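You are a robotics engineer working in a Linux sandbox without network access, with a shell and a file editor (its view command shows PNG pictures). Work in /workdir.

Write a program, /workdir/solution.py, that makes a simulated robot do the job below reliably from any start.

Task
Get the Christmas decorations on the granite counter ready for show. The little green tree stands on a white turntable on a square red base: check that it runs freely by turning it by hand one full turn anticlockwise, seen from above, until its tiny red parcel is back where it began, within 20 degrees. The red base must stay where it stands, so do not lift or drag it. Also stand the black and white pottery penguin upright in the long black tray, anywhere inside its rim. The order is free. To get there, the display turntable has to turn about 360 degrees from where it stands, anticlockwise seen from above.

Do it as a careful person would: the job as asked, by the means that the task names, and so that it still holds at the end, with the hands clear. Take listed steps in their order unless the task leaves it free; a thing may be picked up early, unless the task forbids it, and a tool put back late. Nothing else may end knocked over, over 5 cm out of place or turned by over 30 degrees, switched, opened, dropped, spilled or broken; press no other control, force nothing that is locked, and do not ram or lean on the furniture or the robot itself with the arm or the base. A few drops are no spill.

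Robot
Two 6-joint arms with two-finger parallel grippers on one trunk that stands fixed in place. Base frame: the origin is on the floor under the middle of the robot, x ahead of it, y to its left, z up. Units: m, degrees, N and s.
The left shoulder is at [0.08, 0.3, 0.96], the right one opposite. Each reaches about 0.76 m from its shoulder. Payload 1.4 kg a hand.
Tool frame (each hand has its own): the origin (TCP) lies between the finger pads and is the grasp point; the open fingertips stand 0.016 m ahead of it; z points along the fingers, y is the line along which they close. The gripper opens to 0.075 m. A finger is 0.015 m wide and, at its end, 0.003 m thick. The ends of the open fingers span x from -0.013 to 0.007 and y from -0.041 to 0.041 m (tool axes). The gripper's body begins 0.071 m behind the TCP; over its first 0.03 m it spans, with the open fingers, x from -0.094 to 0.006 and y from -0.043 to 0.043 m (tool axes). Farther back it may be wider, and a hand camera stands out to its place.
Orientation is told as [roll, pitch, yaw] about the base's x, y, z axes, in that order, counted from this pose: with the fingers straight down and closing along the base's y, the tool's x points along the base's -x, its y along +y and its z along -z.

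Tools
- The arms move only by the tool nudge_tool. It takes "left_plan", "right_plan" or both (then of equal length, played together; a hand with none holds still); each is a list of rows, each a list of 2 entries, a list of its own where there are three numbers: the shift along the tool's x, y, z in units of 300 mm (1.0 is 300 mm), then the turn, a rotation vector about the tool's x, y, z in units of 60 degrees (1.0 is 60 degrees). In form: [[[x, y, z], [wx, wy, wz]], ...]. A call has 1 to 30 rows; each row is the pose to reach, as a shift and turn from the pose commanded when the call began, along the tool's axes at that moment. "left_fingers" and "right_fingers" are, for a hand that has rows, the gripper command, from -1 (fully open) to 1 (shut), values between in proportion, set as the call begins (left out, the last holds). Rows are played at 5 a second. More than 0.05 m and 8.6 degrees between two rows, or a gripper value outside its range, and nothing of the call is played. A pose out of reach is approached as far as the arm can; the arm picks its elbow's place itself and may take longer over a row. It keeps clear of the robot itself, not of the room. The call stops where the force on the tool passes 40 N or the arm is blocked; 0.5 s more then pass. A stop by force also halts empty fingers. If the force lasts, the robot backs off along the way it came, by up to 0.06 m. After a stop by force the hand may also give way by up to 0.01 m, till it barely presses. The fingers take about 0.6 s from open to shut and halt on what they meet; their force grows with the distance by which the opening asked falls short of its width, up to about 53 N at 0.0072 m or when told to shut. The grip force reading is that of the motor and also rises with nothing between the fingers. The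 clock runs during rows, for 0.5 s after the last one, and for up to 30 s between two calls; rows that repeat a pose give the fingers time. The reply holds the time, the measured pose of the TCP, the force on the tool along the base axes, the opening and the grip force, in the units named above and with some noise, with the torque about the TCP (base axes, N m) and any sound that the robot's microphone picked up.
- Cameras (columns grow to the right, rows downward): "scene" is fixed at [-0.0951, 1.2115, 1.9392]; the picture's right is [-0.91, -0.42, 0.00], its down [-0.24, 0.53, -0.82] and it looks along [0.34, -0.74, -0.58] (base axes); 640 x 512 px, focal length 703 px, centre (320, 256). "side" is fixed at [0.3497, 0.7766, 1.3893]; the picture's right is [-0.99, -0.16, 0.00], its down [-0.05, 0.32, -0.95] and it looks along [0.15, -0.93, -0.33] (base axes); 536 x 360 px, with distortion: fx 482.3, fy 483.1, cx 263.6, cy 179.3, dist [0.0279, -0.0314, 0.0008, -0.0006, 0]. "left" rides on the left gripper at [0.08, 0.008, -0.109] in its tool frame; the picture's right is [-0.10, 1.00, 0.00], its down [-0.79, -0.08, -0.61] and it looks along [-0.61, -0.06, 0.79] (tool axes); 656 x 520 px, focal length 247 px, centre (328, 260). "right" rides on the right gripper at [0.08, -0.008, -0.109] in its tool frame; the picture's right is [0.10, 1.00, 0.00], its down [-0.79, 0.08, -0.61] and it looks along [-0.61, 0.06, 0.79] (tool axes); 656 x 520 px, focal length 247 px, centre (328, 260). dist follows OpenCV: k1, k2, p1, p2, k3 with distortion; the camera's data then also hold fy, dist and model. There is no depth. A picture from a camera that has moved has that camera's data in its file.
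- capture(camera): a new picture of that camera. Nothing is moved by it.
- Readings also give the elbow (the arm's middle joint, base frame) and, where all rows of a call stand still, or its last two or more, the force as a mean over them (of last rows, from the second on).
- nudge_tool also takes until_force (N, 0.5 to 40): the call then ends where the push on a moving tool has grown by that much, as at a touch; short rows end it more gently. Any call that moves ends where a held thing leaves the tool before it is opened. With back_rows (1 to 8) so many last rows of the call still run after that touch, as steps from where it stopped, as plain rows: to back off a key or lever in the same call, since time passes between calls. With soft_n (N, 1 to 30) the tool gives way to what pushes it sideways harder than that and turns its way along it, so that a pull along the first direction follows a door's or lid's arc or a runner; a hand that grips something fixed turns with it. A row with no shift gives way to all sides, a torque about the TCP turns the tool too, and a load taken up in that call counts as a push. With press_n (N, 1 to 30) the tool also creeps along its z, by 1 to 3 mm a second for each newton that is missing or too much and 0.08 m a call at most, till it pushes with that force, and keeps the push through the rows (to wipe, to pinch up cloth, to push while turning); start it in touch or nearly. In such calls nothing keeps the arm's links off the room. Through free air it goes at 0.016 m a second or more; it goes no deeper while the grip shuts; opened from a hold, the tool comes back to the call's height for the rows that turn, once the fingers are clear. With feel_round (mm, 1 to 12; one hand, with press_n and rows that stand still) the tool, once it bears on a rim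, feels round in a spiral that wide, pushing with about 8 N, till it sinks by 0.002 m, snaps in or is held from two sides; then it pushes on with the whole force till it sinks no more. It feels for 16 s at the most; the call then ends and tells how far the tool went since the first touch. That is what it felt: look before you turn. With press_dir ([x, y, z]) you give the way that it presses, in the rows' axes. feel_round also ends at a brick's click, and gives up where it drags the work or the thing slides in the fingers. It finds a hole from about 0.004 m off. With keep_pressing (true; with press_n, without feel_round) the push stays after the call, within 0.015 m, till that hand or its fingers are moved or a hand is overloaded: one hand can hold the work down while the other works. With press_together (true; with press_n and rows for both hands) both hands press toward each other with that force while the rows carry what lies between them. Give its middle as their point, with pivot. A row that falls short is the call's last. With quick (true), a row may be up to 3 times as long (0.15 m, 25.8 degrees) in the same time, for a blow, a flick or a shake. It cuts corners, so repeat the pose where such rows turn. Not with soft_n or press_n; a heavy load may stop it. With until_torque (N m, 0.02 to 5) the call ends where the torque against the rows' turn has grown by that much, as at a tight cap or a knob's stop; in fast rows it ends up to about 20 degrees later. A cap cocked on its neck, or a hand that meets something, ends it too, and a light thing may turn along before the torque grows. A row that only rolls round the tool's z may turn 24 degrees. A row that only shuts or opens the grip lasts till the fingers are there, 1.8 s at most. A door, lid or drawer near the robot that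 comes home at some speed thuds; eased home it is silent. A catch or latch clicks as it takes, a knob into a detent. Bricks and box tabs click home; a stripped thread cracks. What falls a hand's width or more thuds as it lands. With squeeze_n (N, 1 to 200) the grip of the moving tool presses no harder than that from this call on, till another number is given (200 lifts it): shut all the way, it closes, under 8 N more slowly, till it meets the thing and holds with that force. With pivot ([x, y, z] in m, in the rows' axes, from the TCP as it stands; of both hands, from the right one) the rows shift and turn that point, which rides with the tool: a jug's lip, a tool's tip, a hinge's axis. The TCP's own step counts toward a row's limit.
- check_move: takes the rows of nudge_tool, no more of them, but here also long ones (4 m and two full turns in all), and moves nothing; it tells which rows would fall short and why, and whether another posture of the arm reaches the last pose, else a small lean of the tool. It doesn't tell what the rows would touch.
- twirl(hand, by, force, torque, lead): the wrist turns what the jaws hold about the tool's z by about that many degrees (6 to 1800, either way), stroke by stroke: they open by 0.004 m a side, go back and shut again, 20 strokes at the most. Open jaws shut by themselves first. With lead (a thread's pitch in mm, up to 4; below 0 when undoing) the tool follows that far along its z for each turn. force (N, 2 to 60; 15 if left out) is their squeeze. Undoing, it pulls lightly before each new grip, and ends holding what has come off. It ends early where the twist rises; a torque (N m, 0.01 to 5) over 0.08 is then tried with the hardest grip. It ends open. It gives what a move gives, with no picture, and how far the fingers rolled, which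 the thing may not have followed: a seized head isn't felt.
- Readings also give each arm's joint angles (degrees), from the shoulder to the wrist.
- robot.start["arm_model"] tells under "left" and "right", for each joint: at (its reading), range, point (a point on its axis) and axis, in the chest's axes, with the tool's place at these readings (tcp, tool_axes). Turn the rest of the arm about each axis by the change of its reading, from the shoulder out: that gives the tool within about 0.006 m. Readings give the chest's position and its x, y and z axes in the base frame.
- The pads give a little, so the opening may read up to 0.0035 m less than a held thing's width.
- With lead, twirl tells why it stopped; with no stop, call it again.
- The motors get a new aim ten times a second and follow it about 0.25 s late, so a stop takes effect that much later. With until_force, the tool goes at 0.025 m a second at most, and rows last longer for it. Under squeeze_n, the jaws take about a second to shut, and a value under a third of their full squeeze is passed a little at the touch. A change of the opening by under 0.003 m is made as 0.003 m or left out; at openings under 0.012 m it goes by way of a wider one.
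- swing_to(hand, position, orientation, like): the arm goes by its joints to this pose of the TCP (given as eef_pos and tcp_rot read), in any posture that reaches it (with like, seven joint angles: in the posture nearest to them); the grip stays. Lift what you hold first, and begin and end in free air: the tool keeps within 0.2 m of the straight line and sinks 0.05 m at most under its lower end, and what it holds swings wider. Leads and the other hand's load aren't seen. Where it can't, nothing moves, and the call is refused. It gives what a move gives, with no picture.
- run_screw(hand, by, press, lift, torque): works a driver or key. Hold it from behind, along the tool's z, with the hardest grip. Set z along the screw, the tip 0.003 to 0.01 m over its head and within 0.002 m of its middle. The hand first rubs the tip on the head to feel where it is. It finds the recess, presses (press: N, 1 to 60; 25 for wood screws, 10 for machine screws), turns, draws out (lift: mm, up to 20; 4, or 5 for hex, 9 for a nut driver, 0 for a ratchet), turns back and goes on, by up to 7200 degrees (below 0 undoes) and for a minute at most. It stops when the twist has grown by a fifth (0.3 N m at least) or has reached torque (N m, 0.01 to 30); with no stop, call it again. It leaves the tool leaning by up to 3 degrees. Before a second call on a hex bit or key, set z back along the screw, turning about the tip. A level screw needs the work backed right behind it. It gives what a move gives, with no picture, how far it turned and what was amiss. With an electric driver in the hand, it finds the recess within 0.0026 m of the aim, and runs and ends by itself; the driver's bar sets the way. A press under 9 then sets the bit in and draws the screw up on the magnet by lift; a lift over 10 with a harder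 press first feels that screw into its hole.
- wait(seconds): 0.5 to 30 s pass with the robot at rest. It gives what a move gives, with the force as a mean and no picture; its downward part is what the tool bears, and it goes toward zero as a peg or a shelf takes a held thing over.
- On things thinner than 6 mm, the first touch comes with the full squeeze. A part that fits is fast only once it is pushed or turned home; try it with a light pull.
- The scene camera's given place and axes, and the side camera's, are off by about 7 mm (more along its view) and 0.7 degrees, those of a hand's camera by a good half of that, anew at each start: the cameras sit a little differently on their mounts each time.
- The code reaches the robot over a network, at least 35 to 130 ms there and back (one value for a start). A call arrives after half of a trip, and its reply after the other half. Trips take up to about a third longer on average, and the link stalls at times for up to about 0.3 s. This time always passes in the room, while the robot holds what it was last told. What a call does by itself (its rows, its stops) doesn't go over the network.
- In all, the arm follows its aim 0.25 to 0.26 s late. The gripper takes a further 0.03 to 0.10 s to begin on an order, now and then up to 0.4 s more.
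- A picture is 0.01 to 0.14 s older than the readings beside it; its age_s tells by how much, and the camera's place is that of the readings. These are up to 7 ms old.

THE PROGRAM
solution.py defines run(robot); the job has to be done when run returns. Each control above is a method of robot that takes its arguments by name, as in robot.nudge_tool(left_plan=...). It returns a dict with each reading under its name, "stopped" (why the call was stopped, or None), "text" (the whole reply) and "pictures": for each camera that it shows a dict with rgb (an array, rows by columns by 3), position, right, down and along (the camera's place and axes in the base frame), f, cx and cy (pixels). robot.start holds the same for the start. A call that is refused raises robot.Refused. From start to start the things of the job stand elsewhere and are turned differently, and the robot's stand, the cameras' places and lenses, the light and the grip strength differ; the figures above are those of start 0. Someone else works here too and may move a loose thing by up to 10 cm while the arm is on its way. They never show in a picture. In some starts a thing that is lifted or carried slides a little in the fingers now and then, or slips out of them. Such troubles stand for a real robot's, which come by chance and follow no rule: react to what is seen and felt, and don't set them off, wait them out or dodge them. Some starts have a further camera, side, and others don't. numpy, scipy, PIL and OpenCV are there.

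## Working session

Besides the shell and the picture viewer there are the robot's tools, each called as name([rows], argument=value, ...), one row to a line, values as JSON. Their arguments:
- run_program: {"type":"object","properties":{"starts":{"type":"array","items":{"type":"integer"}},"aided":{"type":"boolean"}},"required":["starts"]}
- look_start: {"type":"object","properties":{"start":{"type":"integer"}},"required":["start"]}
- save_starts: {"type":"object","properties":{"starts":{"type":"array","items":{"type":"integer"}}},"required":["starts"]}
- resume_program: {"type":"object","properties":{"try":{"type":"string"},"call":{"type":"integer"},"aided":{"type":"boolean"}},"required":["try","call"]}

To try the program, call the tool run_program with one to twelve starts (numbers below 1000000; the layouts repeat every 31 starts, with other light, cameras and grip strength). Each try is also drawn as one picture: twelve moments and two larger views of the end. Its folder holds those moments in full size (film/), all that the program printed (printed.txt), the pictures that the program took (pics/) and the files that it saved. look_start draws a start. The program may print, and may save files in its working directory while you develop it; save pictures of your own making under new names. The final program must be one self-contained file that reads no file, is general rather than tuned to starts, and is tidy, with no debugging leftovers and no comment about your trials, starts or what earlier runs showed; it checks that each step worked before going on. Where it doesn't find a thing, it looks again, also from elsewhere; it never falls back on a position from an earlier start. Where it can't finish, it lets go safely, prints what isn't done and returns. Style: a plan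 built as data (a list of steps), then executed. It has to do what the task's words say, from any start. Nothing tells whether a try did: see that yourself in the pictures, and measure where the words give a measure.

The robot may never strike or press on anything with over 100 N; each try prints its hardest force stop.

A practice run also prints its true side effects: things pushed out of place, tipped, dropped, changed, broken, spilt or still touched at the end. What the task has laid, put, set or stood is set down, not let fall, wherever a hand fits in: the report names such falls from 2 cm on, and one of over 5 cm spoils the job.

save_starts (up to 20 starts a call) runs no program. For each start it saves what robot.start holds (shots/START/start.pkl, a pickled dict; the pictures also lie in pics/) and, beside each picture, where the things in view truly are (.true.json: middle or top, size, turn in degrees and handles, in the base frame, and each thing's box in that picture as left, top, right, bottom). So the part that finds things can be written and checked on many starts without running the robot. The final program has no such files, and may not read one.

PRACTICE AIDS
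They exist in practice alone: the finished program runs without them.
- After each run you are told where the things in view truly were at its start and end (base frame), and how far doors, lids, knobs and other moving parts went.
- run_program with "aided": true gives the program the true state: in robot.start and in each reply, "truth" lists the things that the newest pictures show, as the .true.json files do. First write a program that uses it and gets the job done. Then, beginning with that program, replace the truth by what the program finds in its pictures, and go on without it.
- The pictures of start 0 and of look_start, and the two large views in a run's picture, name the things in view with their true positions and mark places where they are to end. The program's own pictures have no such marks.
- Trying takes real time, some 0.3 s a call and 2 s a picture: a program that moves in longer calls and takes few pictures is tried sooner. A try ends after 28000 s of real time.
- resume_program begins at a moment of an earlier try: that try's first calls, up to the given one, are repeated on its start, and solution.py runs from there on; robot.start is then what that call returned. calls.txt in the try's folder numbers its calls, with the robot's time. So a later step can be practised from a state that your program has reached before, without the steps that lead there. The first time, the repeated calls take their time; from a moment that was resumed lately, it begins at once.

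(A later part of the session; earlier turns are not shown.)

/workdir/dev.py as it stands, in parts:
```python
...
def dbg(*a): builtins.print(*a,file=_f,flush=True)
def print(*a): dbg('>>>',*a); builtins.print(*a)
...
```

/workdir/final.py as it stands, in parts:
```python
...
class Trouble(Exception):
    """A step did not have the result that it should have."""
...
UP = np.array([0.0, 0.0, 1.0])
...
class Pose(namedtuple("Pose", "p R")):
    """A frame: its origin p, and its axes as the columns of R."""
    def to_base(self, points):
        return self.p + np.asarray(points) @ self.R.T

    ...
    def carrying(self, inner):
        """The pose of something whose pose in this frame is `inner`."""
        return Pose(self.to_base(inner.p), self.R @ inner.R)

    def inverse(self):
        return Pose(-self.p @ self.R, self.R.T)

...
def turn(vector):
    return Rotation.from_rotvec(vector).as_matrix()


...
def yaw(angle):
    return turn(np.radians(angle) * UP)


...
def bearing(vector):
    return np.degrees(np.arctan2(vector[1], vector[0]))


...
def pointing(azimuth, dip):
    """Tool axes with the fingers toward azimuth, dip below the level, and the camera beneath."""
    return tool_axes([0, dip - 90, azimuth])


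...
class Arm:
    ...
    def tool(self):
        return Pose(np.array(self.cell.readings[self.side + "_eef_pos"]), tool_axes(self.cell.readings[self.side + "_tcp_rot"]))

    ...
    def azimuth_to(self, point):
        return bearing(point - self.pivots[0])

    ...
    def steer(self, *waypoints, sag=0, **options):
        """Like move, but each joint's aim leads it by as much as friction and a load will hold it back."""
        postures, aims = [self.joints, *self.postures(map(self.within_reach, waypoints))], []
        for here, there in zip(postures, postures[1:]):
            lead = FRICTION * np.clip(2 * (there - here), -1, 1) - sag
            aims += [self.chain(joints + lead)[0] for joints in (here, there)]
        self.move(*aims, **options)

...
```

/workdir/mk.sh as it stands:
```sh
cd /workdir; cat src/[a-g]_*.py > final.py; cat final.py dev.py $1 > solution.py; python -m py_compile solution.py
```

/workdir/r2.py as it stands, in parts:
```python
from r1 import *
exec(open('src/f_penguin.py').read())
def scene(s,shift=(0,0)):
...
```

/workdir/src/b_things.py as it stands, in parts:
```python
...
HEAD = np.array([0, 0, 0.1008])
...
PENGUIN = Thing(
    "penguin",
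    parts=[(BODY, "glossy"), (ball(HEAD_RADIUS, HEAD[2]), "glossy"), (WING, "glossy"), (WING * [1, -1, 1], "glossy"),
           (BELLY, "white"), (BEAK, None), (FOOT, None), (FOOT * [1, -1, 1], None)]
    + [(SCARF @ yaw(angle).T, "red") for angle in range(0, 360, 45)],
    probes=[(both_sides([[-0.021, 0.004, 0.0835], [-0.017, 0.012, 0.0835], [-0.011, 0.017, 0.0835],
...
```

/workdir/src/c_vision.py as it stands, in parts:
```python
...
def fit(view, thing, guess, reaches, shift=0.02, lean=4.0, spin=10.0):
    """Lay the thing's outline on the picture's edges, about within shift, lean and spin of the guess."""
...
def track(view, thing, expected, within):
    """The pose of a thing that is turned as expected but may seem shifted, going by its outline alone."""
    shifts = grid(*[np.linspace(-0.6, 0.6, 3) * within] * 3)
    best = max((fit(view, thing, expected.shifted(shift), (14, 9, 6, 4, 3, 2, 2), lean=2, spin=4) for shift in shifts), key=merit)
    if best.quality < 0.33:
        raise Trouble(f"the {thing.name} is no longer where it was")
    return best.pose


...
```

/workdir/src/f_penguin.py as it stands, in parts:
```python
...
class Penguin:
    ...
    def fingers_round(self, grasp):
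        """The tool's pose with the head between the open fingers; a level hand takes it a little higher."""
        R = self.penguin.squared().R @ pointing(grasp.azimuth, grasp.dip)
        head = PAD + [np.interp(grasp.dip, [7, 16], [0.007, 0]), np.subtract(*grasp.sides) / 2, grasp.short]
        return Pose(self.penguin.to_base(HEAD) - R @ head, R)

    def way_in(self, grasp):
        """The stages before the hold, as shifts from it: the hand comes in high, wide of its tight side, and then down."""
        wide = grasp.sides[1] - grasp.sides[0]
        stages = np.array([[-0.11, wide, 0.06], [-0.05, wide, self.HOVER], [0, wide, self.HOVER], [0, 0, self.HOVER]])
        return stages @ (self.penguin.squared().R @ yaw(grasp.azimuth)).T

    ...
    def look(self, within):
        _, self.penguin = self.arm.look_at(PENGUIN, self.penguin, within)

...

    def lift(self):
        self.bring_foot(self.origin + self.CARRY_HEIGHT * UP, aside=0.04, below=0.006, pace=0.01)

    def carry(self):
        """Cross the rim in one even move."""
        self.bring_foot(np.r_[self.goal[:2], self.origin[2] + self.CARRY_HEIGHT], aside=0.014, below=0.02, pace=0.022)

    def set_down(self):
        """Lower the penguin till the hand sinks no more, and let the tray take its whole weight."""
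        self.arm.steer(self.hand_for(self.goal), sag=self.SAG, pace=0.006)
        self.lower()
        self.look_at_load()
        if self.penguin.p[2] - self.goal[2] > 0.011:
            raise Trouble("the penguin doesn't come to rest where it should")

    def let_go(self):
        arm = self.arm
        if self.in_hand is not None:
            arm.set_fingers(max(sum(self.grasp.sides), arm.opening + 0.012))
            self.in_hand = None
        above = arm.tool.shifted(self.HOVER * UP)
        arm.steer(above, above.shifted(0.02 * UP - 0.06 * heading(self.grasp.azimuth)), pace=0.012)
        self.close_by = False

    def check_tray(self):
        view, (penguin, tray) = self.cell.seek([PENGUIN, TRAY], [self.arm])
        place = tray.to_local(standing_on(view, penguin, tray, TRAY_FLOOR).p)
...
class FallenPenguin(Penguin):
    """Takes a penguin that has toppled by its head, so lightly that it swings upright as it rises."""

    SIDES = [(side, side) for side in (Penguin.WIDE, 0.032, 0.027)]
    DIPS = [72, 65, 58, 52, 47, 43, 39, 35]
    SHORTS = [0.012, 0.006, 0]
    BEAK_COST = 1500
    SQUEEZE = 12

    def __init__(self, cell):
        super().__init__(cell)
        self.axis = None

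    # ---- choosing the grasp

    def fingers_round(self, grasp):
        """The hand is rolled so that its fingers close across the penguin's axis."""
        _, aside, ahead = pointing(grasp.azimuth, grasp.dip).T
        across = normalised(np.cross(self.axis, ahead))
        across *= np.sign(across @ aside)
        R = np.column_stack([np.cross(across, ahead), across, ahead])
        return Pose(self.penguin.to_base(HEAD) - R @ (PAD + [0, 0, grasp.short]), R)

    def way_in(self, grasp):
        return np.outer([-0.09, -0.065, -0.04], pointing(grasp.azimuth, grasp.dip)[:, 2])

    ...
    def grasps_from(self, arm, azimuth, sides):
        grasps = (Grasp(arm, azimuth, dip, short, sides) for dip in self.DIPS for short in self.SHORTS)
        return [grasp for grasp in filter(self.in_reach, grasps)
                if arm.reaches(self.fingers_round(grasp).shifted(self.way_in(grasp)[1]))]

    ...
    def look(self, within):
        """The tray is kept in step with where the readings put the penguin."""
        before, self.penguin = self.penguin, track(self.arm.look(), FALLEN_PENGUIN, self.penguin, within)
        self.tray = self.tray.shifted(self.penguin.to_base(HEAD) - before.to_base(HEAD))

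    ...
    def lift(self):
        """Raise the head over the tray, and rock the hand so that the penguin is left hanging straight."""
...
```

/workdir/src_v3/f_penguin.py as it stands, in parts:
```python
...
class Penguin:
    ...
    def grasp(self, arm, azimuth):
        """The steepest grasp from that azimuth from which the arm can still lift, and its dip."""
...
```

```bash
cd /workdir && f(){ cut -c1-205 runs/$1/out.txt | grep -v "/bring \|/park \|tree display\|find penguin: NONE\|^    find tray\|approach\|lower\|let_go\|check_tray" | awk '/track/{t=$0;next} /#/&&t&&/grip|reach_head/{print t;t=""} {print}' | sed 's/lag \[.*\] F/F/' | head -$2; }; f 064_start234 22; echo; f 067_start11 24; echo; f 068_start3 30; echo;  f 065_start67 48
```

```text
RESUMED 040_start234 60.5
>>> Survey: can't find the penguin and the tray.
    lying c [ 0.5855 -0.1138  0.9636] axis 13 tilt 82 q 0.77 | true [0.585, -0.109, 0.977] 81
    GRASP right az -6 dip 47 short 0.012 gaps [ 12. 146.  42.  12. 117. 219. 120.  57.] sides (0.0375, 0.0375) penguin [ 0.5278 -0.1276  0.9551] yaw 200 place [ 0.552  -0.1172  0.9281] post [ 0.154  0.005 
    lying c [ 0.5865 -0.1131  0.9636] axis 14 tilt 82 q 0.75 | true [0.585, -0.109, 0.977] 81
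    GRASP right az -6 dip 47 short 0.012 gaps [ 11. 146.  39.  12. 117. 220. 118.  57.] sides (0.0375, 0.0375) penguin [ 0.5288 -0.1276  0.9555] yaw 200 place [ 0.5522 -0.1166  0.9284] post [ 0.15   0.006 
    track c [ 0.5868 -0.1157  0.9724] moved [1. 0. 0.] axis 13 tilt 82 q 0.47 head in tool [-4.3 -0.8 52.7] | true [0.585, -0.109, 0.977] 81
#27 t=173.6 reach_head r at [ 0.6144 -0.1062  0.989 ] dip 46 az -5 F [-3.4, -1.2, -1.1] w 0.075 g 0.2 el 33.0 
    track c [ 0.5881 -0.1144  0.9731] moved [1. 1. 1.] axis 13 tilt 82 q 0.47 head in tool [-3.1  1.  16. ] | true [0.585, -0.109, 0.977] 81
#29 t=180.4 grip r at [ 0.6171 -0.1055  0.9838] dip 46 az -6 F [3.6, 1.6, 2.2] w 0.0441 g 10.1 el 31.3 
    follow penguin: NONE | true [0.585, -0.109, 0.977] -88.0 81
#31 t=183.3 lift r at [ 0.6198 -0.1022  1.0032] dip 43 az -2 F [0.5, 0.0, 0.2] w 0.0402 g 11.7 el 37.9 stopped in row 7 (right hand): the held thing left the 
>>> Lift: the right arm fell short (stopped in row 7 (right hand): the held thing left the tool; the commanded pose is now the measured one).
>>> Put back: the right arm can't reach where it has to go.
>>> Survey: can't find the penguin and the tray.
    lying c [ 0.5885 -0.1119  0.9629] axis 15 tilt 82 q 0.79 | true [0.586, -0.107, 0.977] 81
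    GRASP right az 0 dip 43 short 0.012 gaps [ 12. 148.  36.   7. 117. 219. 116.  57.] sides (0.0375, 0.0375) penguin [ 0.531  -0.1269  0.9545] yaw 201 place [ 0.5523 -0.1155  0.928 ] post [ 0.148  0.004 -
    lying c [ 0.5876 -0.1116  0.9634] axis 15 tilt 83 q 0.78 | true [0.586, -0.107, 0.977] 81
    GRASP right az 0 dip 43 short 0.012 gaps [ 11. 147.  39.   7. 118. 219. 119.  57.] sides (0.0375, 0.0375) penguin [ 0.5302 -0.1273  0.9557] yaw 201 place [ 0.5517 -0.1153  0.9285] post [ 0.151  0.006 -
    track c [ 0.5899 -0.1127  0.9715] moved [2. 1. 0.] axis 14 tilt 82 q 0.51 head in tool [ 0.1  0.8 53.4] | true [0.586, -0.107, 0.977] 81
#62 t=313.3 reach_head r at [ 0.6186 -0.1033  0.9846] dip 43 az 0 F [-6.5, -2.8, -0.3] w 0.0747 g 0.0 el 49.5 
    track c [ 0.5898 -0.1114  0.9724] moved [-0.  1.  1.] axis 14 tilt 82 q 0.36 head in tool [-2.7  1.1 12.1] | true [0.586, -0.107, 0.977] 81

RESUMED 053_start11 102.8
>>> Survey: can't find the penguin and the tray.
    lying c [ 0.5898 -0.1316  0.97  ] axis -14 tilt 83 q 0.63 | true [0.585, -0.131, 0.976] 85
    GRASP right az 0 dip 52 short 0.012 gaps [ 12.  94.  84.  15. 121. 120. 169.  62.] sides (0.0375, 0.0375) penguin [ 0.5319 -0.1176  0.9629] yaw 163 place [ 0.5538 -0.1361  0.9338] post [ 0.161 -0.149 -
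    lying c [ 0.5868 -0.135   0.9703] axis -12 tilt 85 q 0.60 | true [0.585, -0.131, 0.976] 85
    GRASP right az 0 dip 52 short 0.006 gaps [  9.  91.  80.  10. 124. 124. 166.  62.] sides (0.0375, 0.0375) penguin [ 0.5283 -0.1229  0.9647] yaw 165 place [ 0.5533 -0.1389  0.9323] post [ 0.163 -0.147 -
    track c [ 0.5846 -0.1361  0.9763] moved [-1. -0. -0.] axis -12 tilt 85 q 0.45 head in tool [ 1.2 -2.3 47.6] | true [0.585, -0.131, 0.976] 85
#28 t=209.1 reach_head r at [ 0.6202 -0.1418  0.9875] dip 51 az 1 F [-7.2, -1.3, -1.6] w 0.0751 g 0.1 el 34.1 
    track c [ 0.5854 -0.1343  0.9767] moved [1. 1. 1.] axis -13 tilt 84 q 0.37 head in tool [-0.1 -1.7  7.9] | true [0.585, -0.131, 0.976] 85
#30 t=215.8 grip r at [ 0.6228 -0.1416  0.9831] dip 51 az 1 F [-0.1, 0.0, 0.3] w 0.0415 g 14.0 el 34.8 
    follow penguin: NONE | true [0.584, -0.13, 0.976] 87.0 85
#32 t=221.9 lift r at [ 0.5475 -0.1375  1.0873] dip 34 az 11 F [5.1, 1.3, 0.3] w 0.0415 g 14.4 el 77.1 
#33 t=226.9 lift r at [ 0.5448 -0.1394  1.0875] dip 16 az 11 F [4.0, 0.5, -0.6] w 0.0415 g 14.2 el 105.3 
#34 t=231.9 lift r at [ 0.5397 -0.1412  1.0901] dip -4 az 11 F [-0.2, 0.2, -0.7] w 0.0415 g 14.4 el 125.0 
#35 t=236.9 lift r at [ 0.5452 -0.138   1.0837] dip 16 az 11 F [-4.8, -1.2, -4.2] w 0.0415 g 14.2 el 105.9 
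    follow penguin: NONE | true [0.521, -0.139, 1.052] 146.0 39
>>> Lift: the penguin doesn't swing upright.
>>> Put back: the right arm can't reach where it has to go.
>>> Survey: can't find the penguin and the tray.
    lying c [ 0.5837 -0.1955  0.9687] axis -7 tilt 83 q 0.66 | true [0.578, -0.195, 0.975] 84
    GRASP right az -12 dip 52 short 0.006 gaps [ 11. 138.  58.   7. 117. 177. 140.  71.] sides (0.0375, 0.0375) penguin [ 0.5246 -0.1879  0.9614] yaw -55 place [ 0.557  -0.1956  0.9355] post [ 0.17  -0.08 
    lying c [ 0.5782 -0.1975  0.9675] axis -7 tilt 84 q 0.59 | true [0.578, -0.195, 0.975] 84
    GRASP right az 6 dip 58 short 0.012 gaps [ 11. 152.  51.  12. 118. 178. 148.  71.] sides (0.0375, 0.0375) penguin [ 0.5191 -0.1898  0.9611] yaw -50 place [ 0.555  -0.1974  0.9332] post [ 0.171 -0.081 -
    track c [ 0.5808 -0.1956  0.9707] moved [ 0. -0.  1.] axis -7 tilt 83 q 0.52 head in tool [-9.8  1.4 50.9] | true [0.578, -0.195, 0.975] 84

RESUMED 053_start3 109.7
>>> Survey: can't find the penguin and the tray.
    lying c [0.5977 0.0011 0.9883] axis 16 tilt 78 q 0.70 | true [0.584, 0.005, 0.977] 81
    GRASP left az -12 dip 39 short 0.006 gaps [  3. 150.  83.   9. 112. 236. 137.  56.] sides (0.0375, 0.0375) penguin [ 0.5413 -0.0155  0.9763] yaw 205 place [0.5539 0.0003 0.9578] post [ 0.149 -0.109 -0.
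    lying c [0.5842 0.01   0.9628] axis 17 tilt 82 q 0.75 | true [0.584, 0.005, 0.977] 81
    GRASP left az 0 dip 43 short 0.012 gaps [ 10. 167.  78.   9. 119. 243. 134.  57.] sides (0.0375, 0.0375) penguin [ 0.5275 -0.0077  0.9544] yaw 204 place [0.5521 0.0084 0.9264] post [ 0.148 -0.1   -0.03
    track c [0.5865 0.0086 0.9701] moved [-2. -1.  1.] axis 18 tilt 82 q 0.49 head in tool [-0.3  3.5 51.1] | true [0.584, 0.005, 0.977] 81
#30 t=230.1 reach_head l at [0.6117 0.0192 0.9839] dip 43 az 0 F [-5.8, 2.8, -1.8] w 0.0749 g 0.0 el 31.1 
    track c [0.588  0.0082 0.9718] moved [ 1. -0.  2.] axis 18 tilt 81 q 0.42 head in tool [-5.9 -0.7 14.7] | true [0.584, 0.005, 0.977] 81
#32 t=236.8 grip l at [0.6153 0.0172 0.9801] dip 43 az -1 F [0.3, -1.5, 0.7] w 0.0445 g 10.6 el 30.5 
    follow penguin: NONE | true [0.583, 0.005, 0.977] -85.0 81
#34 t=240.8 lift l at [0.5989 0.0098 1.0317] dip 36 az -8 F [0.7, 0.2, -0.2] w 0.0378 g 0.1 el 46.1 stopped in row 12 (left hand): the held thing left the tool; 
>>> Lift: the left arm fell short (stopped in row 12 (left hand): the held thing left the tool; the commanded pose is now the measured one).
>>> Survey: can't find the penguin and the tray.
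    lying NONE | true [0.588, -0.008, 0.977] 81
    lying c [ 0.5991 -0.0056  0.9847] axis 16 tilt 77 q 0.67 | true [0.588, -0.008, 0.977] 81
    GRASP right az 24 dip 35 short 0.012 gaps [ 10. 188.  69.   4. 116. 236. 129.  59.] sides (0.0375, 0.0375) penguin [ 0.5428 -0.0213  0.9713] yaw 220 place [ 0.5593 -0.0061  0.9495] post [ 0.149 -0.097 
    lying c [ 0.5984 -0.0057  0.9858] axis 16 tilt 77 q 0.69 | true [0.588, -0.008, 0.977] 81
    GRASP right az 24 dip 35 short 0.012 gaps [ 11. 193.  70.   4. 117. 240. 130.  59.] sides (0.0375, 0.0375) penguin [ 0.5421 -0.0216  0.9724] yaw 220 place [ 0.5598 -0.0062  0.9499] post [ 0.15  -0.097 
    track c [ 0.5896 -0.0001  0.9832] moved [-2.  1. -0.] axis 16 tilt 78 q 0.47 head in tool [ 4.6  0.  53.4] | true [0.588, -0.008, 0.977] 81
#67 t=383.6 reach_head r at [0.6184 0.0081 1.0027] dip 34 az 24 F [-7.4, -3.6, -3.1] w 0.0749 g 0.1 el 49.4 
>>> Reach head: the fallen penguin is no longer where it was.
>>> Survey: can't find the penguin and the tray.
    lying NONE | true [0.588, -0.008, 0.977] 81
    lying NONE | true [0.588, -0.008, 0.977] 81
    lying NONE | true [0.588, -0.008, 0.977] 81
    lying c [ 0.5845 -0.0116  0.9552] axis 18 tilt 82 q 0.70 | true [0.588, -0.008, 0.977] 81
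    GRASP left az -18 dip 47 short 0.012 gaps [  9. 151. -27.  10. 119. 242.  12.  61.] sides (0.026, 0.026) penguin [ 0.5279 -0.0295  0.947 ] yaw 213 place [ 0.5484 -0.0134  0.9193] post [ 0.044  0.009 -0
    lying c [ 0.5885 -0.0037  0.9638] axis 17 tilt 81 q 0.72 | true [0.588, -0.008, 0.977] 81
    GRASP left az -24 dip 43 short 0 gaps [ -1. 135.  52.  10. 119. 240. 112.  61.] sides (0.0375, 0.0375) penguin [ 0.5319 -0.0212  0.9547] yaw 215 place [ 0.553  -0.0052  0.9272] post [ 0.129 -0.08  -0.0

RESUMED 048_start67 160.8
>>> Survey: can't find the penguin and the tray.
    lying c [ 0.5486 -0.0731  0.9669] axis -124 tilt 98 q 0.65 | true [0.549, -0.073, 0.967] 99
    GRASP right az 42 dip 65 short 0.012 gaps [ -3. 255. 126.  20. 131. 209.  72.  59.] sides (0.0375, 0.0375) penguin [ 0.582  -0.0239  0.9754] yaw 47 place [ 0.5533 -0.0658  0.9367] post [ 0.111 -0.043 -
    lying c [ 0.5506 -0.0727  0.9678] axis -124 tilt 98 q 0.60 | true [0.549, -0.073, 0.967] 99
    GRASP right az 42 dip 65 short 0.012 gaps [ -4. 252. 125.  19. 130. 206.  71.  59.] sides (0.0375, 0.0375) penguin [ 0.584  -0.0236  0.9767] yaw 46 place [ 0.5532 -0.0654  0.9389] post [ 0.108 -0.045 -
    track c [ 0.5499 -0.0693  0.9673] moved [ 0. -0.  0.] axis -123 tilt 99 q 0.54 head in tool [ 5.1  1.3 60.8] | true [0.549, -0.073, 0.967] 99
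#29 t=268.0 reach_head r at [ 0.5256 -0.1065  0.9781] dip 64 az 41 F [-6.1, -2.6, -1.1] w 0.075 g 0.1 el 52.3 
    track c [ 0.5489 -0.0682  0.9668] moved [-1.  1. -1.] axis -123 tilt 99 q 0.46 head in tool [ 3.2  3.5 17.7] | true [0.549, -0.073, 0.967] 99
#31 t=275.2 reach_head r at [ 0.5223 -0.1077  0.9779] dip 64 az 41 F [-1.9, -1.4, 1.7] w 0.075 g 0.1 el 54.3 
    track c [ 0.5482 -0.0675  0.9676] moved [-0.  0. -0.] axis -122 tilt 100 q 0.49 head in tool [ 0.4  1.6 19. ] | true [0.549, -0.073, 0.967] 99
#33 t=282.5 reach_head r at [ 0.5211 -0.1083  0.9775] dip 64 az 41 F [3.6, 0.3, 6.2] w 0.075 g 0.1 el 55.5 
    track c [ 0.5485 -0.0675  0.967 ] moved [ 0.  0. -1.] axis -122 tilt 100 q 0.51 head in tool [-0.6  0.9 19.8] | true [0.549, -0.073, 0.967] 99
#35 t=289.3 grip r at [ 0.524  -0.1071  0.9667] dip 64 az 40 F [-2.9, -0.3, 0.0] w 0.0462 g 8.2 el 56.6 
    follow penguin: NONE | true [0.549, -0.072, 0.967] 153.0 99
#37 t=296.1 lift r at [ 0.5349 -0.0609  1.0924] dip 35 az 17 F [4.6, 1.7, -0.8] w 0.0406 g 13.0 el 68.3 
#38 t=301.4 lift r at [ 0.5313 -0.0599  1.0905] dip 16 az 17 F [3.9, 1.7, 0.5] w 0.0406 g 12.5 el 98.9 
#39 t=306.6 lift r at [ 0.5285 -0.0643  1.0913] dip -4 az 16 F [0.0, -0.3, 0.8] w 0.0406 g 12.3 el 120.2 
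#40 t=312.0 lift r at [ 0.5321 -0.0599  1.0864] dip 16 az 17 F [-3.8, -2.8, -4.3] w 0.0406 g 12.3 el 100.4 
    follow penguin: NONE | true [0.57, -0.043, 1.098] 139.0 132
>>> Lift: the penguin doesn't swing upright.
#42 t=319.0 withdraw/put_back r at [ 0.5256 -0.0912  1.0528] dip 49 az 34 F [-3.5, -1.3, -4.2] w 0.0406 g 12.8 el 61.1 
#43 t=325.6 withdraw/put_back r at [ 0.5371 -0.0983  0.9924] dip 60 az 38 F [1.2, 0.6, 1.3] w 0.0403 g 10.9 el 52.8 
>>> Survey: can't find the penguin and the tray.
    lying c [ 0.5581 -0.0785  0.968 ] axis -122 tilt 97 q 0.65 | true [0.561, -0.078, 0.967] 99
    GRASP right az 42 dip 58 short 0.006 gaps [  2. 266. 126.  22. 130. 214.  63.  59.] sides (0.026, 0.026) penguin [ 0.5895 -0.028   0.9756] yaw 50 place [ 0.5534 -0.0712  0.9374] post [ 0.102 -0.039 -0.
    lying c [ 0.5632 -0.0767  0.9673] axis -121 tilt 99 q 0.63 | true [0.561, -0.078, 0.967] 99
    GRASP right az 42 dip 58 short 0 gaps [  3. 259. 117.  15. 129. 209.  61.  59.] sides (0.026, 0.026) penguin [ 0.5937 -0.0258  0.9762] yaw 50 place [ 0.5546 -0.0692  0.9387] post [ 0.098 -0.042 -0.043]
    track c [ 0.561  -0.0756  0.9673] moved [ 1. -2. -0.] axis -121 tilt 99 q 0.61 head in tool [ 6.8  2.2 45.2] | true [0.561, -0.078, 0.967] 99
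#74 t=448.1 reach_head r at [ 0.5426 -0.1103  0.9683] dip 57 az 41 F [0.1, -1.0, 1.6] w 0.0515 g 0.1 el 64.8 
    track c [ 0.5609 -0.0727  0.9669] moved [ 0.  3. -1.] axis -120 tilt 99 q 0.54 head in tool [2.5 4.3 6.8] | true [0.561, -0.078, 0.967] 99
#76 t=455.3 reach_head r at [ 0.5396 -0.1105  0.9624] dip 58 az 41 F [-0.9, -0.6, 0.5] w 0.0515 g 0.0 el 67.0 
    track c [ 0.5598 -0.0726  0.967 ] moved [-2.  1.  0.] axis -121 tilt 99 q 0.48 head in tool [-1.6  2.6  2.4] | true [0.56, -0.077, 0.967] 99
#78 t=460.1 grip r at [ 0.5407 -0.1099  0.961 ] dip 57 az 41 F [-2.3, -0.9, 0.4] w 0.0468 g 13.7 el 67.0 
    follow penguin: NONE | true [0.56, -0.077, 0.967] 156.0 99
#80 t=466.4 lift r at [ 0.5529 -0.0688  1.0852] dip 33 az 20 F [-0.4, -0.7, -0.1] w 0.0372 g 0.0 el 69.3 stopped in row 23 (right hand): the held thing left the tool; 
>>> Lift: the right arm fell short (stopped in row 23 (right hand): the held thing left the tool; the commanded pose is now the measured one).
>>> Survey: can't find the penguin and the tray.
    lying c [ 0.5339 -0.1444  0.9721] axis 178 tilt 82 q 0.65 | true [0.521, -0.146, 0.977] 81
    GRASP right az 30 dip 72 short 0.012 gaps [ 10. 288. 149.  27. 117. 318.  76.  57.] sides (0.0375, 0.0375) penguin [ 0.5933 -0.146   0.9637] yaw 5 place [ 0.56   -0.1456  0.9387] post [ 0.097  0.079 -0
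    lying c [ 0.5296 -0.1455  0.9743] axis 178 tilt 81 q 0.56 | true [0.521, -0.146, 0.977] 81
    GRASP right az 18 dip 72 short 0.006 gaps [ 10. 283. 152.  24. 119. 319.  80.  57.] sides (0.0375, 0.0375) penguin [ 0.589  -0.1471  0.9654] yaw 6 place [ 0.5603 -0.1468  0.9386] post [ 0.102  0.08  -0
>>> Approach: the right arm can't reach where it has to go.
>>> Survey: can't find the penguin and the tray.
    lying c [ 0.5331 -0.1449  0.972 ] axis 179 tilt 82 q 0.63 | true [0.521, -0.146, 0.977] 81
    GRASP right az 18 dip 65 short 0.012 gaps [ 10. 287. 165.  37. 116. 319.  78.  57.] sides (0.0375, 0.0375) penguin [ 0.5924 -0.1464  0.9632] yaw 6 place [ 0.5598 -0.1461  0.9385] post [ 0.1    0.079 -0
    lying c [ 0.5296 -0.1458  0.9742] axis 178 tilt 82 q 0.58 | true [0.521, -0.146, 0.977] 81
    GRASP right az 12 dip 65 short 0.006 gaps [ 10. 283. 164.  32. 119. 319.  80.  57.] sides (0.0375, 0.0375) penguin [ 0.589  -0.1474  0.9655] yaw 6 place [ 0.5606 -0.1469  0.9381] post [ 0.102  0.08  -0
```

```bash
cd /workdir && python - <<'E'
def sub(f,a,b):
    s=open(f).read(); assert s.count(a)==1,(f,a,s.count(a)); open(f,'w').write(s.replace(a,b))
B,C,F='src/b_things.py','src/c_vision.py','src/f_penguin.py'
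sub(C,"best.quality < 0.33","best.quality < 0.26")
sub(F,"self.way_in(grasp)[1]))]","self.way_in(grasp)[0]))]")
sub(F,"    SHORTS = [0.012, 0.006, 0]\n","    SHORTS = [0.009, 0.004, 0]\n")
sub(F,"    DIPS = [72, 65, 58, 52, 47, 43, 39, 35]\n","    DIPS = [72, 65, 58, 52, 47, 43, 39, 35, 31]\n")
s=open(F).read(); i=s.index('    def lift(self):\n        """Raise the head')
s=s[:i]+'''    def lift(self):
        """Raise the head over the tray, and choose the hand's dip by how far the penguin is seen to hang askew."""
        arm, head, place = self.arm, self.in_hand.to_base(HEAD), self.place(self.grasp)
        azimuth, self.origin = 0.6 * arm.azimuth_to(place), None
        for R in (pointing(azimuth, 38), pointing(azimuth, 0)):
            arm.steer(Pose(place + HEAD + self.CARRY_HEIGHT * UP - R @ head, R), sag=self.SAG, pace=0.012)
        view, upright = arm.look(), R.T @ yaw(azimuth + 90 - bearing(self.in_hand.R[1]))
        swings = [turn(np.radians([0, angle, 0])) @ upright for angle in range(-48, 49, 12)]
        hanging = max((fit(view, PENGUIN, arm.tool.carrying(Pose(head - swing @ HEAD, swing)), (14, 9, 6, 4, 3, 2, 2), lean=10)
                       for swing in swings), key=merit)
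        self.in_hand = arm.tool.inverse().carrying(hanging.pose)
        dip = np.degrees(np.arctan2(-self.in_hand.R[2, 2], -self.in_hand.R[0, 2]))
        if hanging.quality < 0.4 or not -20 < dip < 55:
            raise Trouble("the penguin doesn't swing upright")
        self.level_hand = pointing(azimuth, np.clip(dip, 2, 42))
        self.grasp, self.origin, self.goal = self.grasp._replace(azimuth=azimuth), place, place

    def put_back(self):
        """A penguin that hasn't swung upright is laid down as it lay."""
        if self.origin is None:
            self.arm.steer(self.fingers_round(self.grasp), pace=0.012)
        else:
            super().put_back()


'''
open(F,'w').write(s)
E
cat >> dev.py <<'E'
_flift=FallenPenguin.lift
def _logflift(self):
    try: _flift(self)
    finally:
        p=self.arm.tool.carrying(self.in_hand); T=_TRUTH.get('pottery penguin',{})
        dbg(f"    HANG dip {np.degrees(np.arctan2(-self.in_hand.R[2, 2], -self.in_hand.R[0, 2])):.0f} tilt {np.degrees(np.arccos(p.R[2,2])):.0f} head {(1000*self.in_hand.to_base(HEAD)).round()} | true",T.get('centre'),T.get('tilt'))
_logflift.__name__='lift'; FallenPenguin.lift=_logflift
E
sh mk.sh xx.py; python -c "
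exec(open('final.py').read())
for d in (0,20,40):
    R=pointing(10,d).T; print(np.degrees(np.arctan2(-R[2,2],-R[0,2])))"
```

```text
9.541664044390553e-15
20.000000000000004
39.99999999999999
```

resume_program(try="040_start234", call=20, aided=true)

```text
start 234: the program ran to its end; ended at 242 s after 49 calls; force stops 0; side effects: none; picture: runs/069_start234/film.png
truly, at the start (base frame, m): display turntable middle [0.55, 0.177, 1.014], turned to 0.0 degrees (shut 0.0, open 360.0); pottery penguin middle [0.648, -0.118, 0.994], turned -120.0 degrees; black tray top [0.55, -0.137, 0.938], turned -90.0 degrees; turning display switch middle [0.545, 0.241, 0.958], slid to 0.0 (shut 0.0, open 0.01); turning tree display middle [0.55, 0.178, 0.959], turned -90.0 degrees; long black tray middle [0.55, -0.137, 0.945], turned -90.0 degrees; large pine cone middle [0.395, -0.585, 1.011], turned -90.0 degrees; tall cookie tin middle [0.6, 0.423, 1.048], turned -90.0 degrees; left christmas stocking middle [0.212, -0.538, 0.558], its own corners [[0.249, -0.442, 0.457], [0.196, -0.58, 0.342], [0.167, -0.652, 0.735], [0.212, -0.538, 0.821]], 20% lying open; cookie tin lid middle [0.6, 0.423, 1.155], turned -90.0 degrees; near cupboard left door middle [0.493, 0.398, 0.509], turned to 0.0 degrees (shut 0.0, open 88.0)
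truly, at the end (base frame, m): display turntable middle [0.55, 0.177, 1.014], turned to 0.0 degrees (shut 0.0, open 360.0); pottery penguin middle [0.545, -0.114, 0.998], turned -114.0 degrees; black tray top [0.55, -0.137, 0.938], turned -90.0 degrees; turning display switch middle [0.545, 0.241, 0.958], slid to 0.0 (shut 0.0, open 0.01); long black tray middle [0.55, -0.137, 0.945], turned -90.0 degrees; turning tree display middle [0.55, 0.178, 0.959], turned -90.0 degrees; tall cookie tin middle [0.6, 0.423, 1.048], turned -90.0 degrees; cookie tin lid middle [0.6, 0.423, 1.155], turned -90.0 degrees; large pine cone middle [0.395, -0.585, 1.011], turned -90.0 degrees
truly, parts that move: display turntable turns from 0 (shut) to 360 (open) degrees: 0 at the start, 0 to 0 on the way, 0 at the end; turning display switch slides from 0 (shut) to 10 (open) mm: 0 at the start, 0 to 0 on the way, 0 at the end; near cupboard left door turns from 0 (shut) to 88 (open) degrees: 0 at the start, 0 to 0 on the way, 0 at the end
Survey: can't find the penguin and the tray.
The penguin stands in the tray, 5 mm from its middle line.
```

resume_program(try="053_start11", call=45, aided=true)

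```text
start 11: the program ran to its end; ended at 285 s after 50 calls; force stops 0; side effects: none; picture: runs/070_start11/film.png
truly, at the start (base frame, m): display turntable middle [0.55, 0.069, 1.014], turned to 0.0 degrees (shut 0.0, open 360.0); pottery penguin middle [0.673, -0.154, 0.994], turned -163.0 degrees; black tray top [0.55, -0.245, 0.938], turned -90.0 degrees; long black tray middle [0.55, -0.245, 0.945], turned -90.0 degrees; turning display switch middle [0.545, 0.133, 0.958], slid to 0.0 (shut 0.0, open 0.01); tall cookie tin middle [0.6, 0.315, 1.048], turned -90.0 degrees; turning tree display middle [0.55, 0.07, 0.959], turned -90.0 degrees; left stocking holder middle [0.245, -0.69, 0.893], turned -90.0 degrees; cookie tin lid middle [0.6, 0.315, 1.155], turned -90.0 degrees; stocking loop middle [0.21, -0.691, 0.844], turned -91.0 degrees; near cupboard right door middle [0.493, -0.27, 0.509], turned to 0.0 degrees (shut 0.0, open 88.0); near cupboard left door middle [0.493, 0.248, 0.509], turned to 0.0 degrees (shut 0.0, open 88.0)
truly, at the end (base frame, m): display turntable middle [0.55, 0.069, 1.014], turned to 0.0 degrees (shut 0.0, open 360.0); pottery penguin middle [0.554, -0.134, 0.998], turned 150.0 degrees; black tray top [0.55, -0.245, 0.938], turned -90.0 degrees; long black tray middle [0.55, -0.245, 0.945], turned -90.0 degrees; turning display switch middle [0.545, 0.133, 0.958], slid to 0.0 (shut 0.0, open 0.01); tall cookie tin middle [0.6, 0.315, 1.048], turned -90.0 degrees; turning tree display middle [0.55, 0.07, 0.959], turned -90.0 degrees; cookie tin lid middle [0.6, 0.315, 1.155], turned -90.0 degrees
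truly, parts that move: display turntable turns from 0 (shut) to 360 (open) degrees: 0 at the start, 0 to 0 on the way, 0 at the end; turning display switch slides from 0 (shut) to 10 (open) mm: 0 at the start, 0 to 0 on the way, 0 at the end; near cupboard right door turns from 0 (shut) to 88 (open) degrees: 0 at the start, 0 to 0 on the way, 0 at the end; near cupboard left door turns from 0 (shut) to 88 (open) degrees: 0 at the start, 0 to 0 on the way, 0 at the end
Survey: can't find the penguin and the tray.
The penguin stands in the tray, 2 mm from its middle line.
```

resume_program(try="053_start3", call=45, aided=true)

```text
start 3: the program ran to its end; ended at 348 s after 71 calls; force stops 0; side effects: none; picture: runs/071_start3/film.png
truly, at the start (base frame, m): display turntable middle [0.55, 0.301, 1.014], turned to 0.0 degrees (shut 0.0, open 360.0); pottery penguin middle [0.669, 0.001, 0.994], turned -107.0 degrees; black tray top [0.55, -0.013, 0.938], turned -90.0 degrees; turning tree display middle [0.55, 0.302, 0.959], turned -90.0 degrees; turning display switch middle [0.545, 0.365, 0.958], slid to 0.0 (shut 0.0, open 0.01); long black tray middle [0.55, -0.013, 0.945], turned -90.0 degrees; left christmas stocking middle [0.212, -0.538, 0.558], its own corners [[0.249, -0.442, 0.457], [0.196, -0.58, 0.342], [0.167, -0.652, 0.735], [0.212, -0.538, 0.821]], 20% lying open; tall cookie tin middle [0.6, 0.547, 1.048], turned -90.0 degrees; near cupboard left door middle [0.493, 0.398, 0.509], turned to 0.0 degrees (shut 0.0, open 88.0)
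truly, at the end (base frame, m): display turntable middle [0.55, 0.301, 1.014], turned to 0.0 degrees (shut 0.0, open 360.0); pottery penguin middle [0.545, -0.003, 0.998], turned -135.0 degrees; black tray top [0.55, -0.013, 0.938], turned -90.0 degrees; turning tree display middle [0.55, 0.302, 0.959], turned -90.0 degrees; turning display switch middle [0.545, 0.365, 0.958], slid to 0.0 (shut 0.0, open 0.01); long black tray middle [0.55, -0.013, 0.945], turned -90.0 degrees; left stocking holder middle [0.245, -0.54, 0.893], turned -90.0 degrees; stocking loop middle [0.21, -0.541, 0.844], turned -91.0 degrees; tall cookie tin middle [0.6, 0.547, 1.048], turned -90.0 degrees; cookie tin lid middle [0.6, 0.547, 1.155], turned -90.0 degrees
truly, parts that move: display turntable turns from 0 (shut) to 360 (open) degrees: 0 at the start, 0 to 0 on the way, 0 at the end; turning display switch slides from 0 (shut) to 10 (open) mm: 0 at the start, 0 to 0 on the way, 0 at the end; near cupboard left door turns from 0 (shut) to 88 (open) degrees: 0 at the start, 0 to 0 on the way, 0 at the end
Survey: can't find the penguin and the tray.
Lift: the left arm fell short (stopped in row 19 (left hand): the held thing left the tool; the commanded pose is now the measured one).
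The penguin stands in the tray, 6 mm from its middle line.
```

resume_program(try="053_start1", call=47, aided=true)

```text
start 1: the program ran to its end; ended at 416 s after 85 calls; force stops 0; side effects: none; picture: runs/072_start1/film.png
truly, at the start (base frame, m): display turntable middle [0.55, 0.269, 1.014], turned to 0.0 degrees (shut 0.0, open 360.0); pottery penguin middle [0.648, -0.027, 0.994], turned -120.0 degrees; black tray top [0.55, -0.045, 0.938], turned -90.0 degrees; left stocking holder middle [0.245, -0.49, 0.893], turned -90.0 degrees; turning tree display middle [0.55, 0.27, 0.959], turned -90.0 degrees; long black tray middle [0.55, -0.045, 0.945], turned -90.0 degrees; tall cookie tin middle [0.6, 0.515, 1.048], turned -90.0 degrees; left christmas stocking middle [0.212, -0.488, 0.558], its own corners [[0.249, -0.392, 0.457], [0.196, -0.53, 0.342], [0.167, -0.602, 0.735], [0.212, -0.488, 0.821]], 20% lying open; near cupboard left door middle [0.493, 0.448, 0.509], turned to 0.0 degrees (shut 0.0, open 88.0)
truly, at the end (base frame, m): display turntable middle [0.55, 0.269, 1.014], turned to 0.0 degrees (shut 0.0, open 360.0); pottery penguin middle [0.542, -0.065, 0.998], turned -174.0 degrees; black tray top [0.55, -0.045, 0.938], turned -90.0 degrees; turning tree display middle [0.55, 0.27, 0.959], turned -90.0 degrees; left stocking holder middle [0.245, -0.49, 0.893], turned -90.0 degrees; long black tray middle [0.55, -0.045, 0.945], turned -90.0 degrees; tall cookie tin middle [0.6, 0.515, 1.048], turned -90.0 degrees; cookie tin lid middle [0.6, 0.515, 1.155], turned -90.0 degrees
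truly, parts that move: display turntable turns from 0 (shut) to 360 (open) degrees: 0 at the start, 0 to 0 on the way, 0 at the end; near cupboard left door turns from 0 (shut) to 88 (open) degrees: 0 at the start, 0 to 0 on the way, 0 at the end
Survey: can't find the penguin and the tray.
Lift: the penguin doesn't swing upright.
Put back: the right arm fell short (stopped in row 24 (right hand): the held thing left the tool; the commanded pose is now the measured one).
Approach: the penguin is no longer where it stood.
The penguin stands in the tray, 2 mm from its middle line.
```

```bash
cd /workdir && f(){ cut -c1-215 runs/$1/out.txt | grep -v "/bring \|/park \|tree display\|find penguin: NONE\|^    find tray\|approach\|lower\|check_tray\|lying\|track" | sed 's/lag \[.*\] F/F/' | head -$2; }; grep -h HANG runs/069_*/out.txt runs/070_*/out.txt; f 071_start3 14; echo;  f 072_start1 30
```

```text
    HANG dip 2 tilt 4 head [-7.  0.  0.] | true [0.531, -0.119, 1.054] 7
    HANG dip 18 tilt 19 head [-1.  1.  5.] | true [0.555, -0.137, 1.048] 18
RESUMED 053_start3 109.7
>>> Survey: can't find the penguin and the tray.
    GRASP left az -6 dip 39 short 0.004 gaps [  3. 157.  83.   7. 111. 234. 138.  55.] sides (0.0375, 0.0375) penguin [ 0.5425 -0.0143  0.9746] yaw 207 place [0.5542 0.0017 0.9576] post [ 0.149 -0.11  -0.025]
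    GRASP left az 0 dip 43 short 0.009 gaps [  8. 166.  55.   7. 119. 243. 109.  57.] sides (0.0375, 0.0375) penguin [ 0.5272 -0.0076  0.9547] yaw 205 place [0.5518 0.0084 0.9268] post [ 0.117 -0.085 -0.036]
#30 t=235.6 reach_head l at [0.614  0.0194 0.9812] dip 43 az 0 F [-7.2, 2.6, -1.8] w 0.0749 g 0.1 el 28.8 
#32 t=242.3 grip l at [0.6162 0.0191 0.9771] dip 44 az -0 F [0.7, -0.3, 0.5] w 0.0437 g 14.9 el 28.5 
    follow penguin: NONE | true [0.58, 0.007, 0.977] -85.0 81
#34 t=247.2 lift l at [0.5705 0.0114 1.0678] dip 35 az -15 F [0.6, -1.0, 0.7] w 0.0367 g 0.2 el 51.9 stopped in row 19 (left hand): the held thing left the tool; the commande
    HANG dip -35 tilt 70 head [-6. -5. 10.] | true [0.537, 0.002, 0.998] 0
>>> Lift: the left arm fell short (stopped in row 19 (left hand): the held thing left the tool; the commanded pose is now the measured one).
#35 t=249.3 withdraw/let_go l at [0.5704 0.0112 1.0679] dip 35 az -15 F [-0.8, 1.4, -1.7] w 0.0749 g 0.0 el 51.9 
#36 t=254.8 withdraw/let_go l at [0.5109 0.011  1.1242] dip 35 az -15 F [5.0, -2.6, 2.9] w 0.0749 g 0.0 el 52.5 
    find penguin: [0.5542 0.0002 0.9472] tilt 1 q 0.85 l 0.60 yaw -133 head in tool [-66.3 130.3 217.9] | true [0.537, 0.002, 0.998] -135.0 0
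    GRASP left az -30 dip 22 short 0 gaps [ 38. 170. 150.   8. 210. 128.] sides (0.0375, 0.0375) penguin [ 0.5458 -0.0051  0.9524] yaw 228 place [ 0.555  -0.0105  0.9576] post [ 0.147 -0.121 -0.003]

RESUMED 053_start1 118.3
>>> Survey: can't find the penguin and the tray.
    GRASP right az 42 dip 58 short 0.009 gaps [ 10. 221. 145.  38. 124. 157. 124.  64.] sides (0.0375, 0.0375) penguin [0.5585 0.0413 0.9927] yaw 238 place [ 0.5569 -0.0001  0.9613] post [ 0.135 -0.095 -0.042]
    GRASP right az 30 dip 65 short 0.009 gaps [ 12. 204. 147.  30. 124. 156. 126.  64.] sides (0.0375, 0.0375) penguin [0.5483 0.0428 0.9823] yaw 238 place [0.5496 0.0017 0.9487] post [ 0.136 -0.093 -0.046]
#28 t=238.2 reach_head r at [ 0.483  -0.0676  0.9911] dip 65 az 30 F [-1.2, -0.4, 0.5] w 0.0744 g 0.1 el 58.8 
#30 t=244.8 grip r at [ 0.4853 -0.0674  0.9903] dip 65 az 29 F [-4.7, -2.7, 0.1] w 0.0415 g 9.1 el 59.2 
    follow penguin: NONE | true [0.514, -0.031, 0.975] -33.0 89
#32 t=251.6 lift r at [ 0.5342 -0.0197  1.1108] dip 35 az 19 F [-2.1, -1.9, -4.7] w 0.0415 g 9.1 el 51.0 
#33 t=257.4 lift r at [ 0.5326 -0.0207  1.1021] dip 19 az 18 F [4.1, 3.3, -0.6] w 0.0406 g 13.3 el 86.4 
#34 t=262.6 lift r at [ 0.5294 -0.0232  1.0952] dip -1 az 18 F [1.5, -0.1, -1.4] w 0.0399 g 9.2 el 111.7 
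    HANG dip -1 tilt 3 head [-8. -2. 37.] | true [0.557, -0.034, 1.043] 25
>>> Lift: the penguin doesn't swing upright.
#36 t=269.7 withdraw/put_back r at [ 0.513  -0.0386  1.0645] dip 26 az 29 F [-3.2, -2.3, -0.6] w 0.0374 g 4.3 el 94.5 
#37 t=275.7 withdraw/put_back r at [ 0.5039 -0.0737  1.0212] dip 58 az 26 F [-1.7, -1.2, -0.8] w 0.0364 g 0.1 el 58.0 stopped in row 24 (right hand): the held thing left the too
>>> Put back: the right arm fell short (stopped in row 24 (right hand): the held thing left the tool; the commanded pose is now the measured one).
#38 t=277.7 withdraw/let_go r at [ 0.5036 -0.0734  1.0189] dip 58 az 26 F [3.3, 1.3, 0.8] w 0.075 g 0.0 el 58.4 
#39 t=282.6 withdraw/let_go r at [ 0.4511 -0.1035  1.0724] dip 59 az 27 F [2.3, 1.8, 2.2] w 0.075 g 0.0 el 63.1 
    find penguin: [ 0.5397 -0.0443  0.9524] tilt 4 q 0.77 l 0.67 yaw -122 head in tool [-58.2  81.  196.2] | true [0.531, -0.06, 0.998] 178.0 0
    GRASP right az 0 dip 22 short 0 gaps [ 45. 214. 110.   8. 226.  89.] sides (0.0375, 0.0375) penguin [ 0.5399 -0.0452  0.9543] yaw 238 place [ 0.5456 -0.0455  0.9585] post [ 0.136 -0.015  0.004]
    find penguin: [ 0.532  -0.0393  0.9427] tilt 5 q 0.83 l 0.59 yaw -165 head in tool [  5.9  -8.1 197.4] | true [0.531, -0.06, 0.998] 178.0 0
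    GRASP right az 0 dip 22 short 0 gaps [ 41. 211. 117.   8. 222.  97.] sides (0.0375, 0.0375) penguin [ 0.5304 -0.0395  0.9435] yaw 200 place [ 0.5475 -0.0398  0.9472] post [ 0.152 -0.01  -0.004]
    find penguin: [ 0.5279 -0.0398  0.9462] tilt 7 q 0.78 l 0.24 yaw -172 head in tool [ 10.6  -3.6 125.3] | true [0.531, -0.06, 0.998] 178.0 0
    GRASP right az 0 dip 22 short 0 gaps [ 41. 211. 117.   8. 220.  96.] sides (0.0375, 0.0375) penguin [ 0.5279 -0.0398  0.9462] yaw 188 place [ 0.5449 -0.0402  0.95  ] post [ 0.152 -0.01  -0.003]
    follow penguin: NONE | true [0.531, -0.06, 0.998] 178.0 0
>>> Approach: the penguin is no longer where it stood.
#50 t=322.4 withdraw/let_go r at [ 0.4131 -0.0548  1.132 ] dip 24 az 3 F [2.8, 2.1, 1.9] w 0.075 g 0.0 el 94.3 
    find penguin: [ 0.5433 -0.0443  0.9516] tilt 4 q 0.79 l 0.63 yaw -122 head in tool [-59.   82.  200.1] | true [0.531, -0.06, 0.998] 178.0 0
    GRASP left az -36 dip 22 short 0 gaps [ 41. 170.  66.   8. 228.  65.] sides (0.0375, 0.0375) penguin [ 0.5379 -0.0453  0.9538] yaw 240 place [ 0.5544 -0.0575  0.9567] post [ 0.119 -0.019 -0.004]
    find penguin: [ 0.5409 -0.059   0.9282] tilt 3 q 0.83 l 0.53 yaw -178 head in tool [  9.8 -20.3 218. ] | true [0.531, -0.06, 0.998] 178.0 0
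    GRASP left az -36 dip 22 short 0 gaps [ 42. 175.  64.   8. 240.  63.] sides (0.0375, 0.0375) penguin [ 0.5387 -0.0588  0.9312] yaw 182 place [ 0.5532 -0.0692  0.936 ] post [ 0.115 -0.015 -0.002]
```

View /workdir/runs/072_start1/film.png

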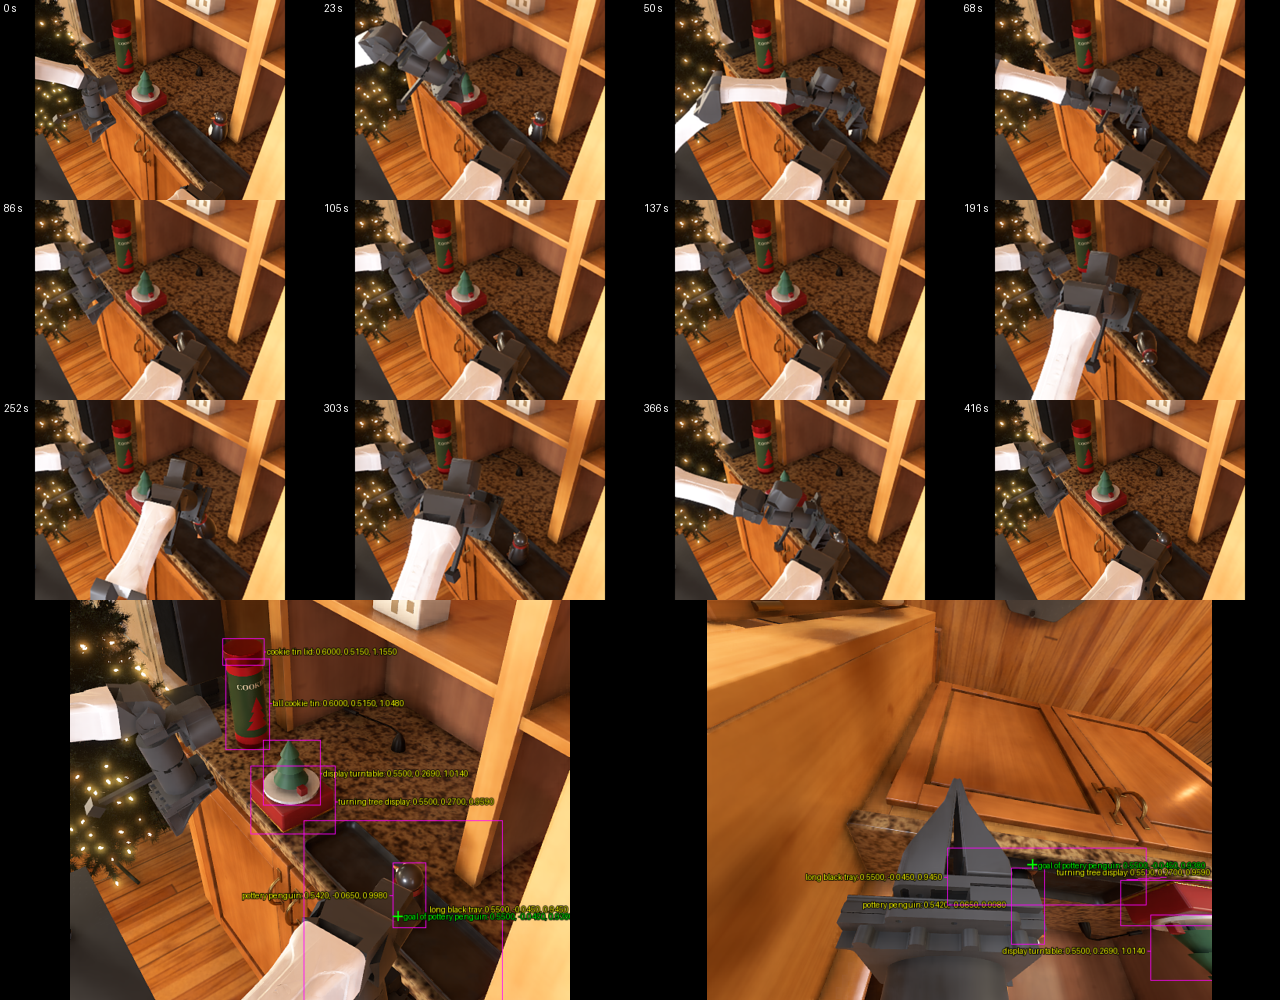

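```bash
cd /workdir && cp -r src src_v12 && sh mk.sh
```

```text
(no output)
```

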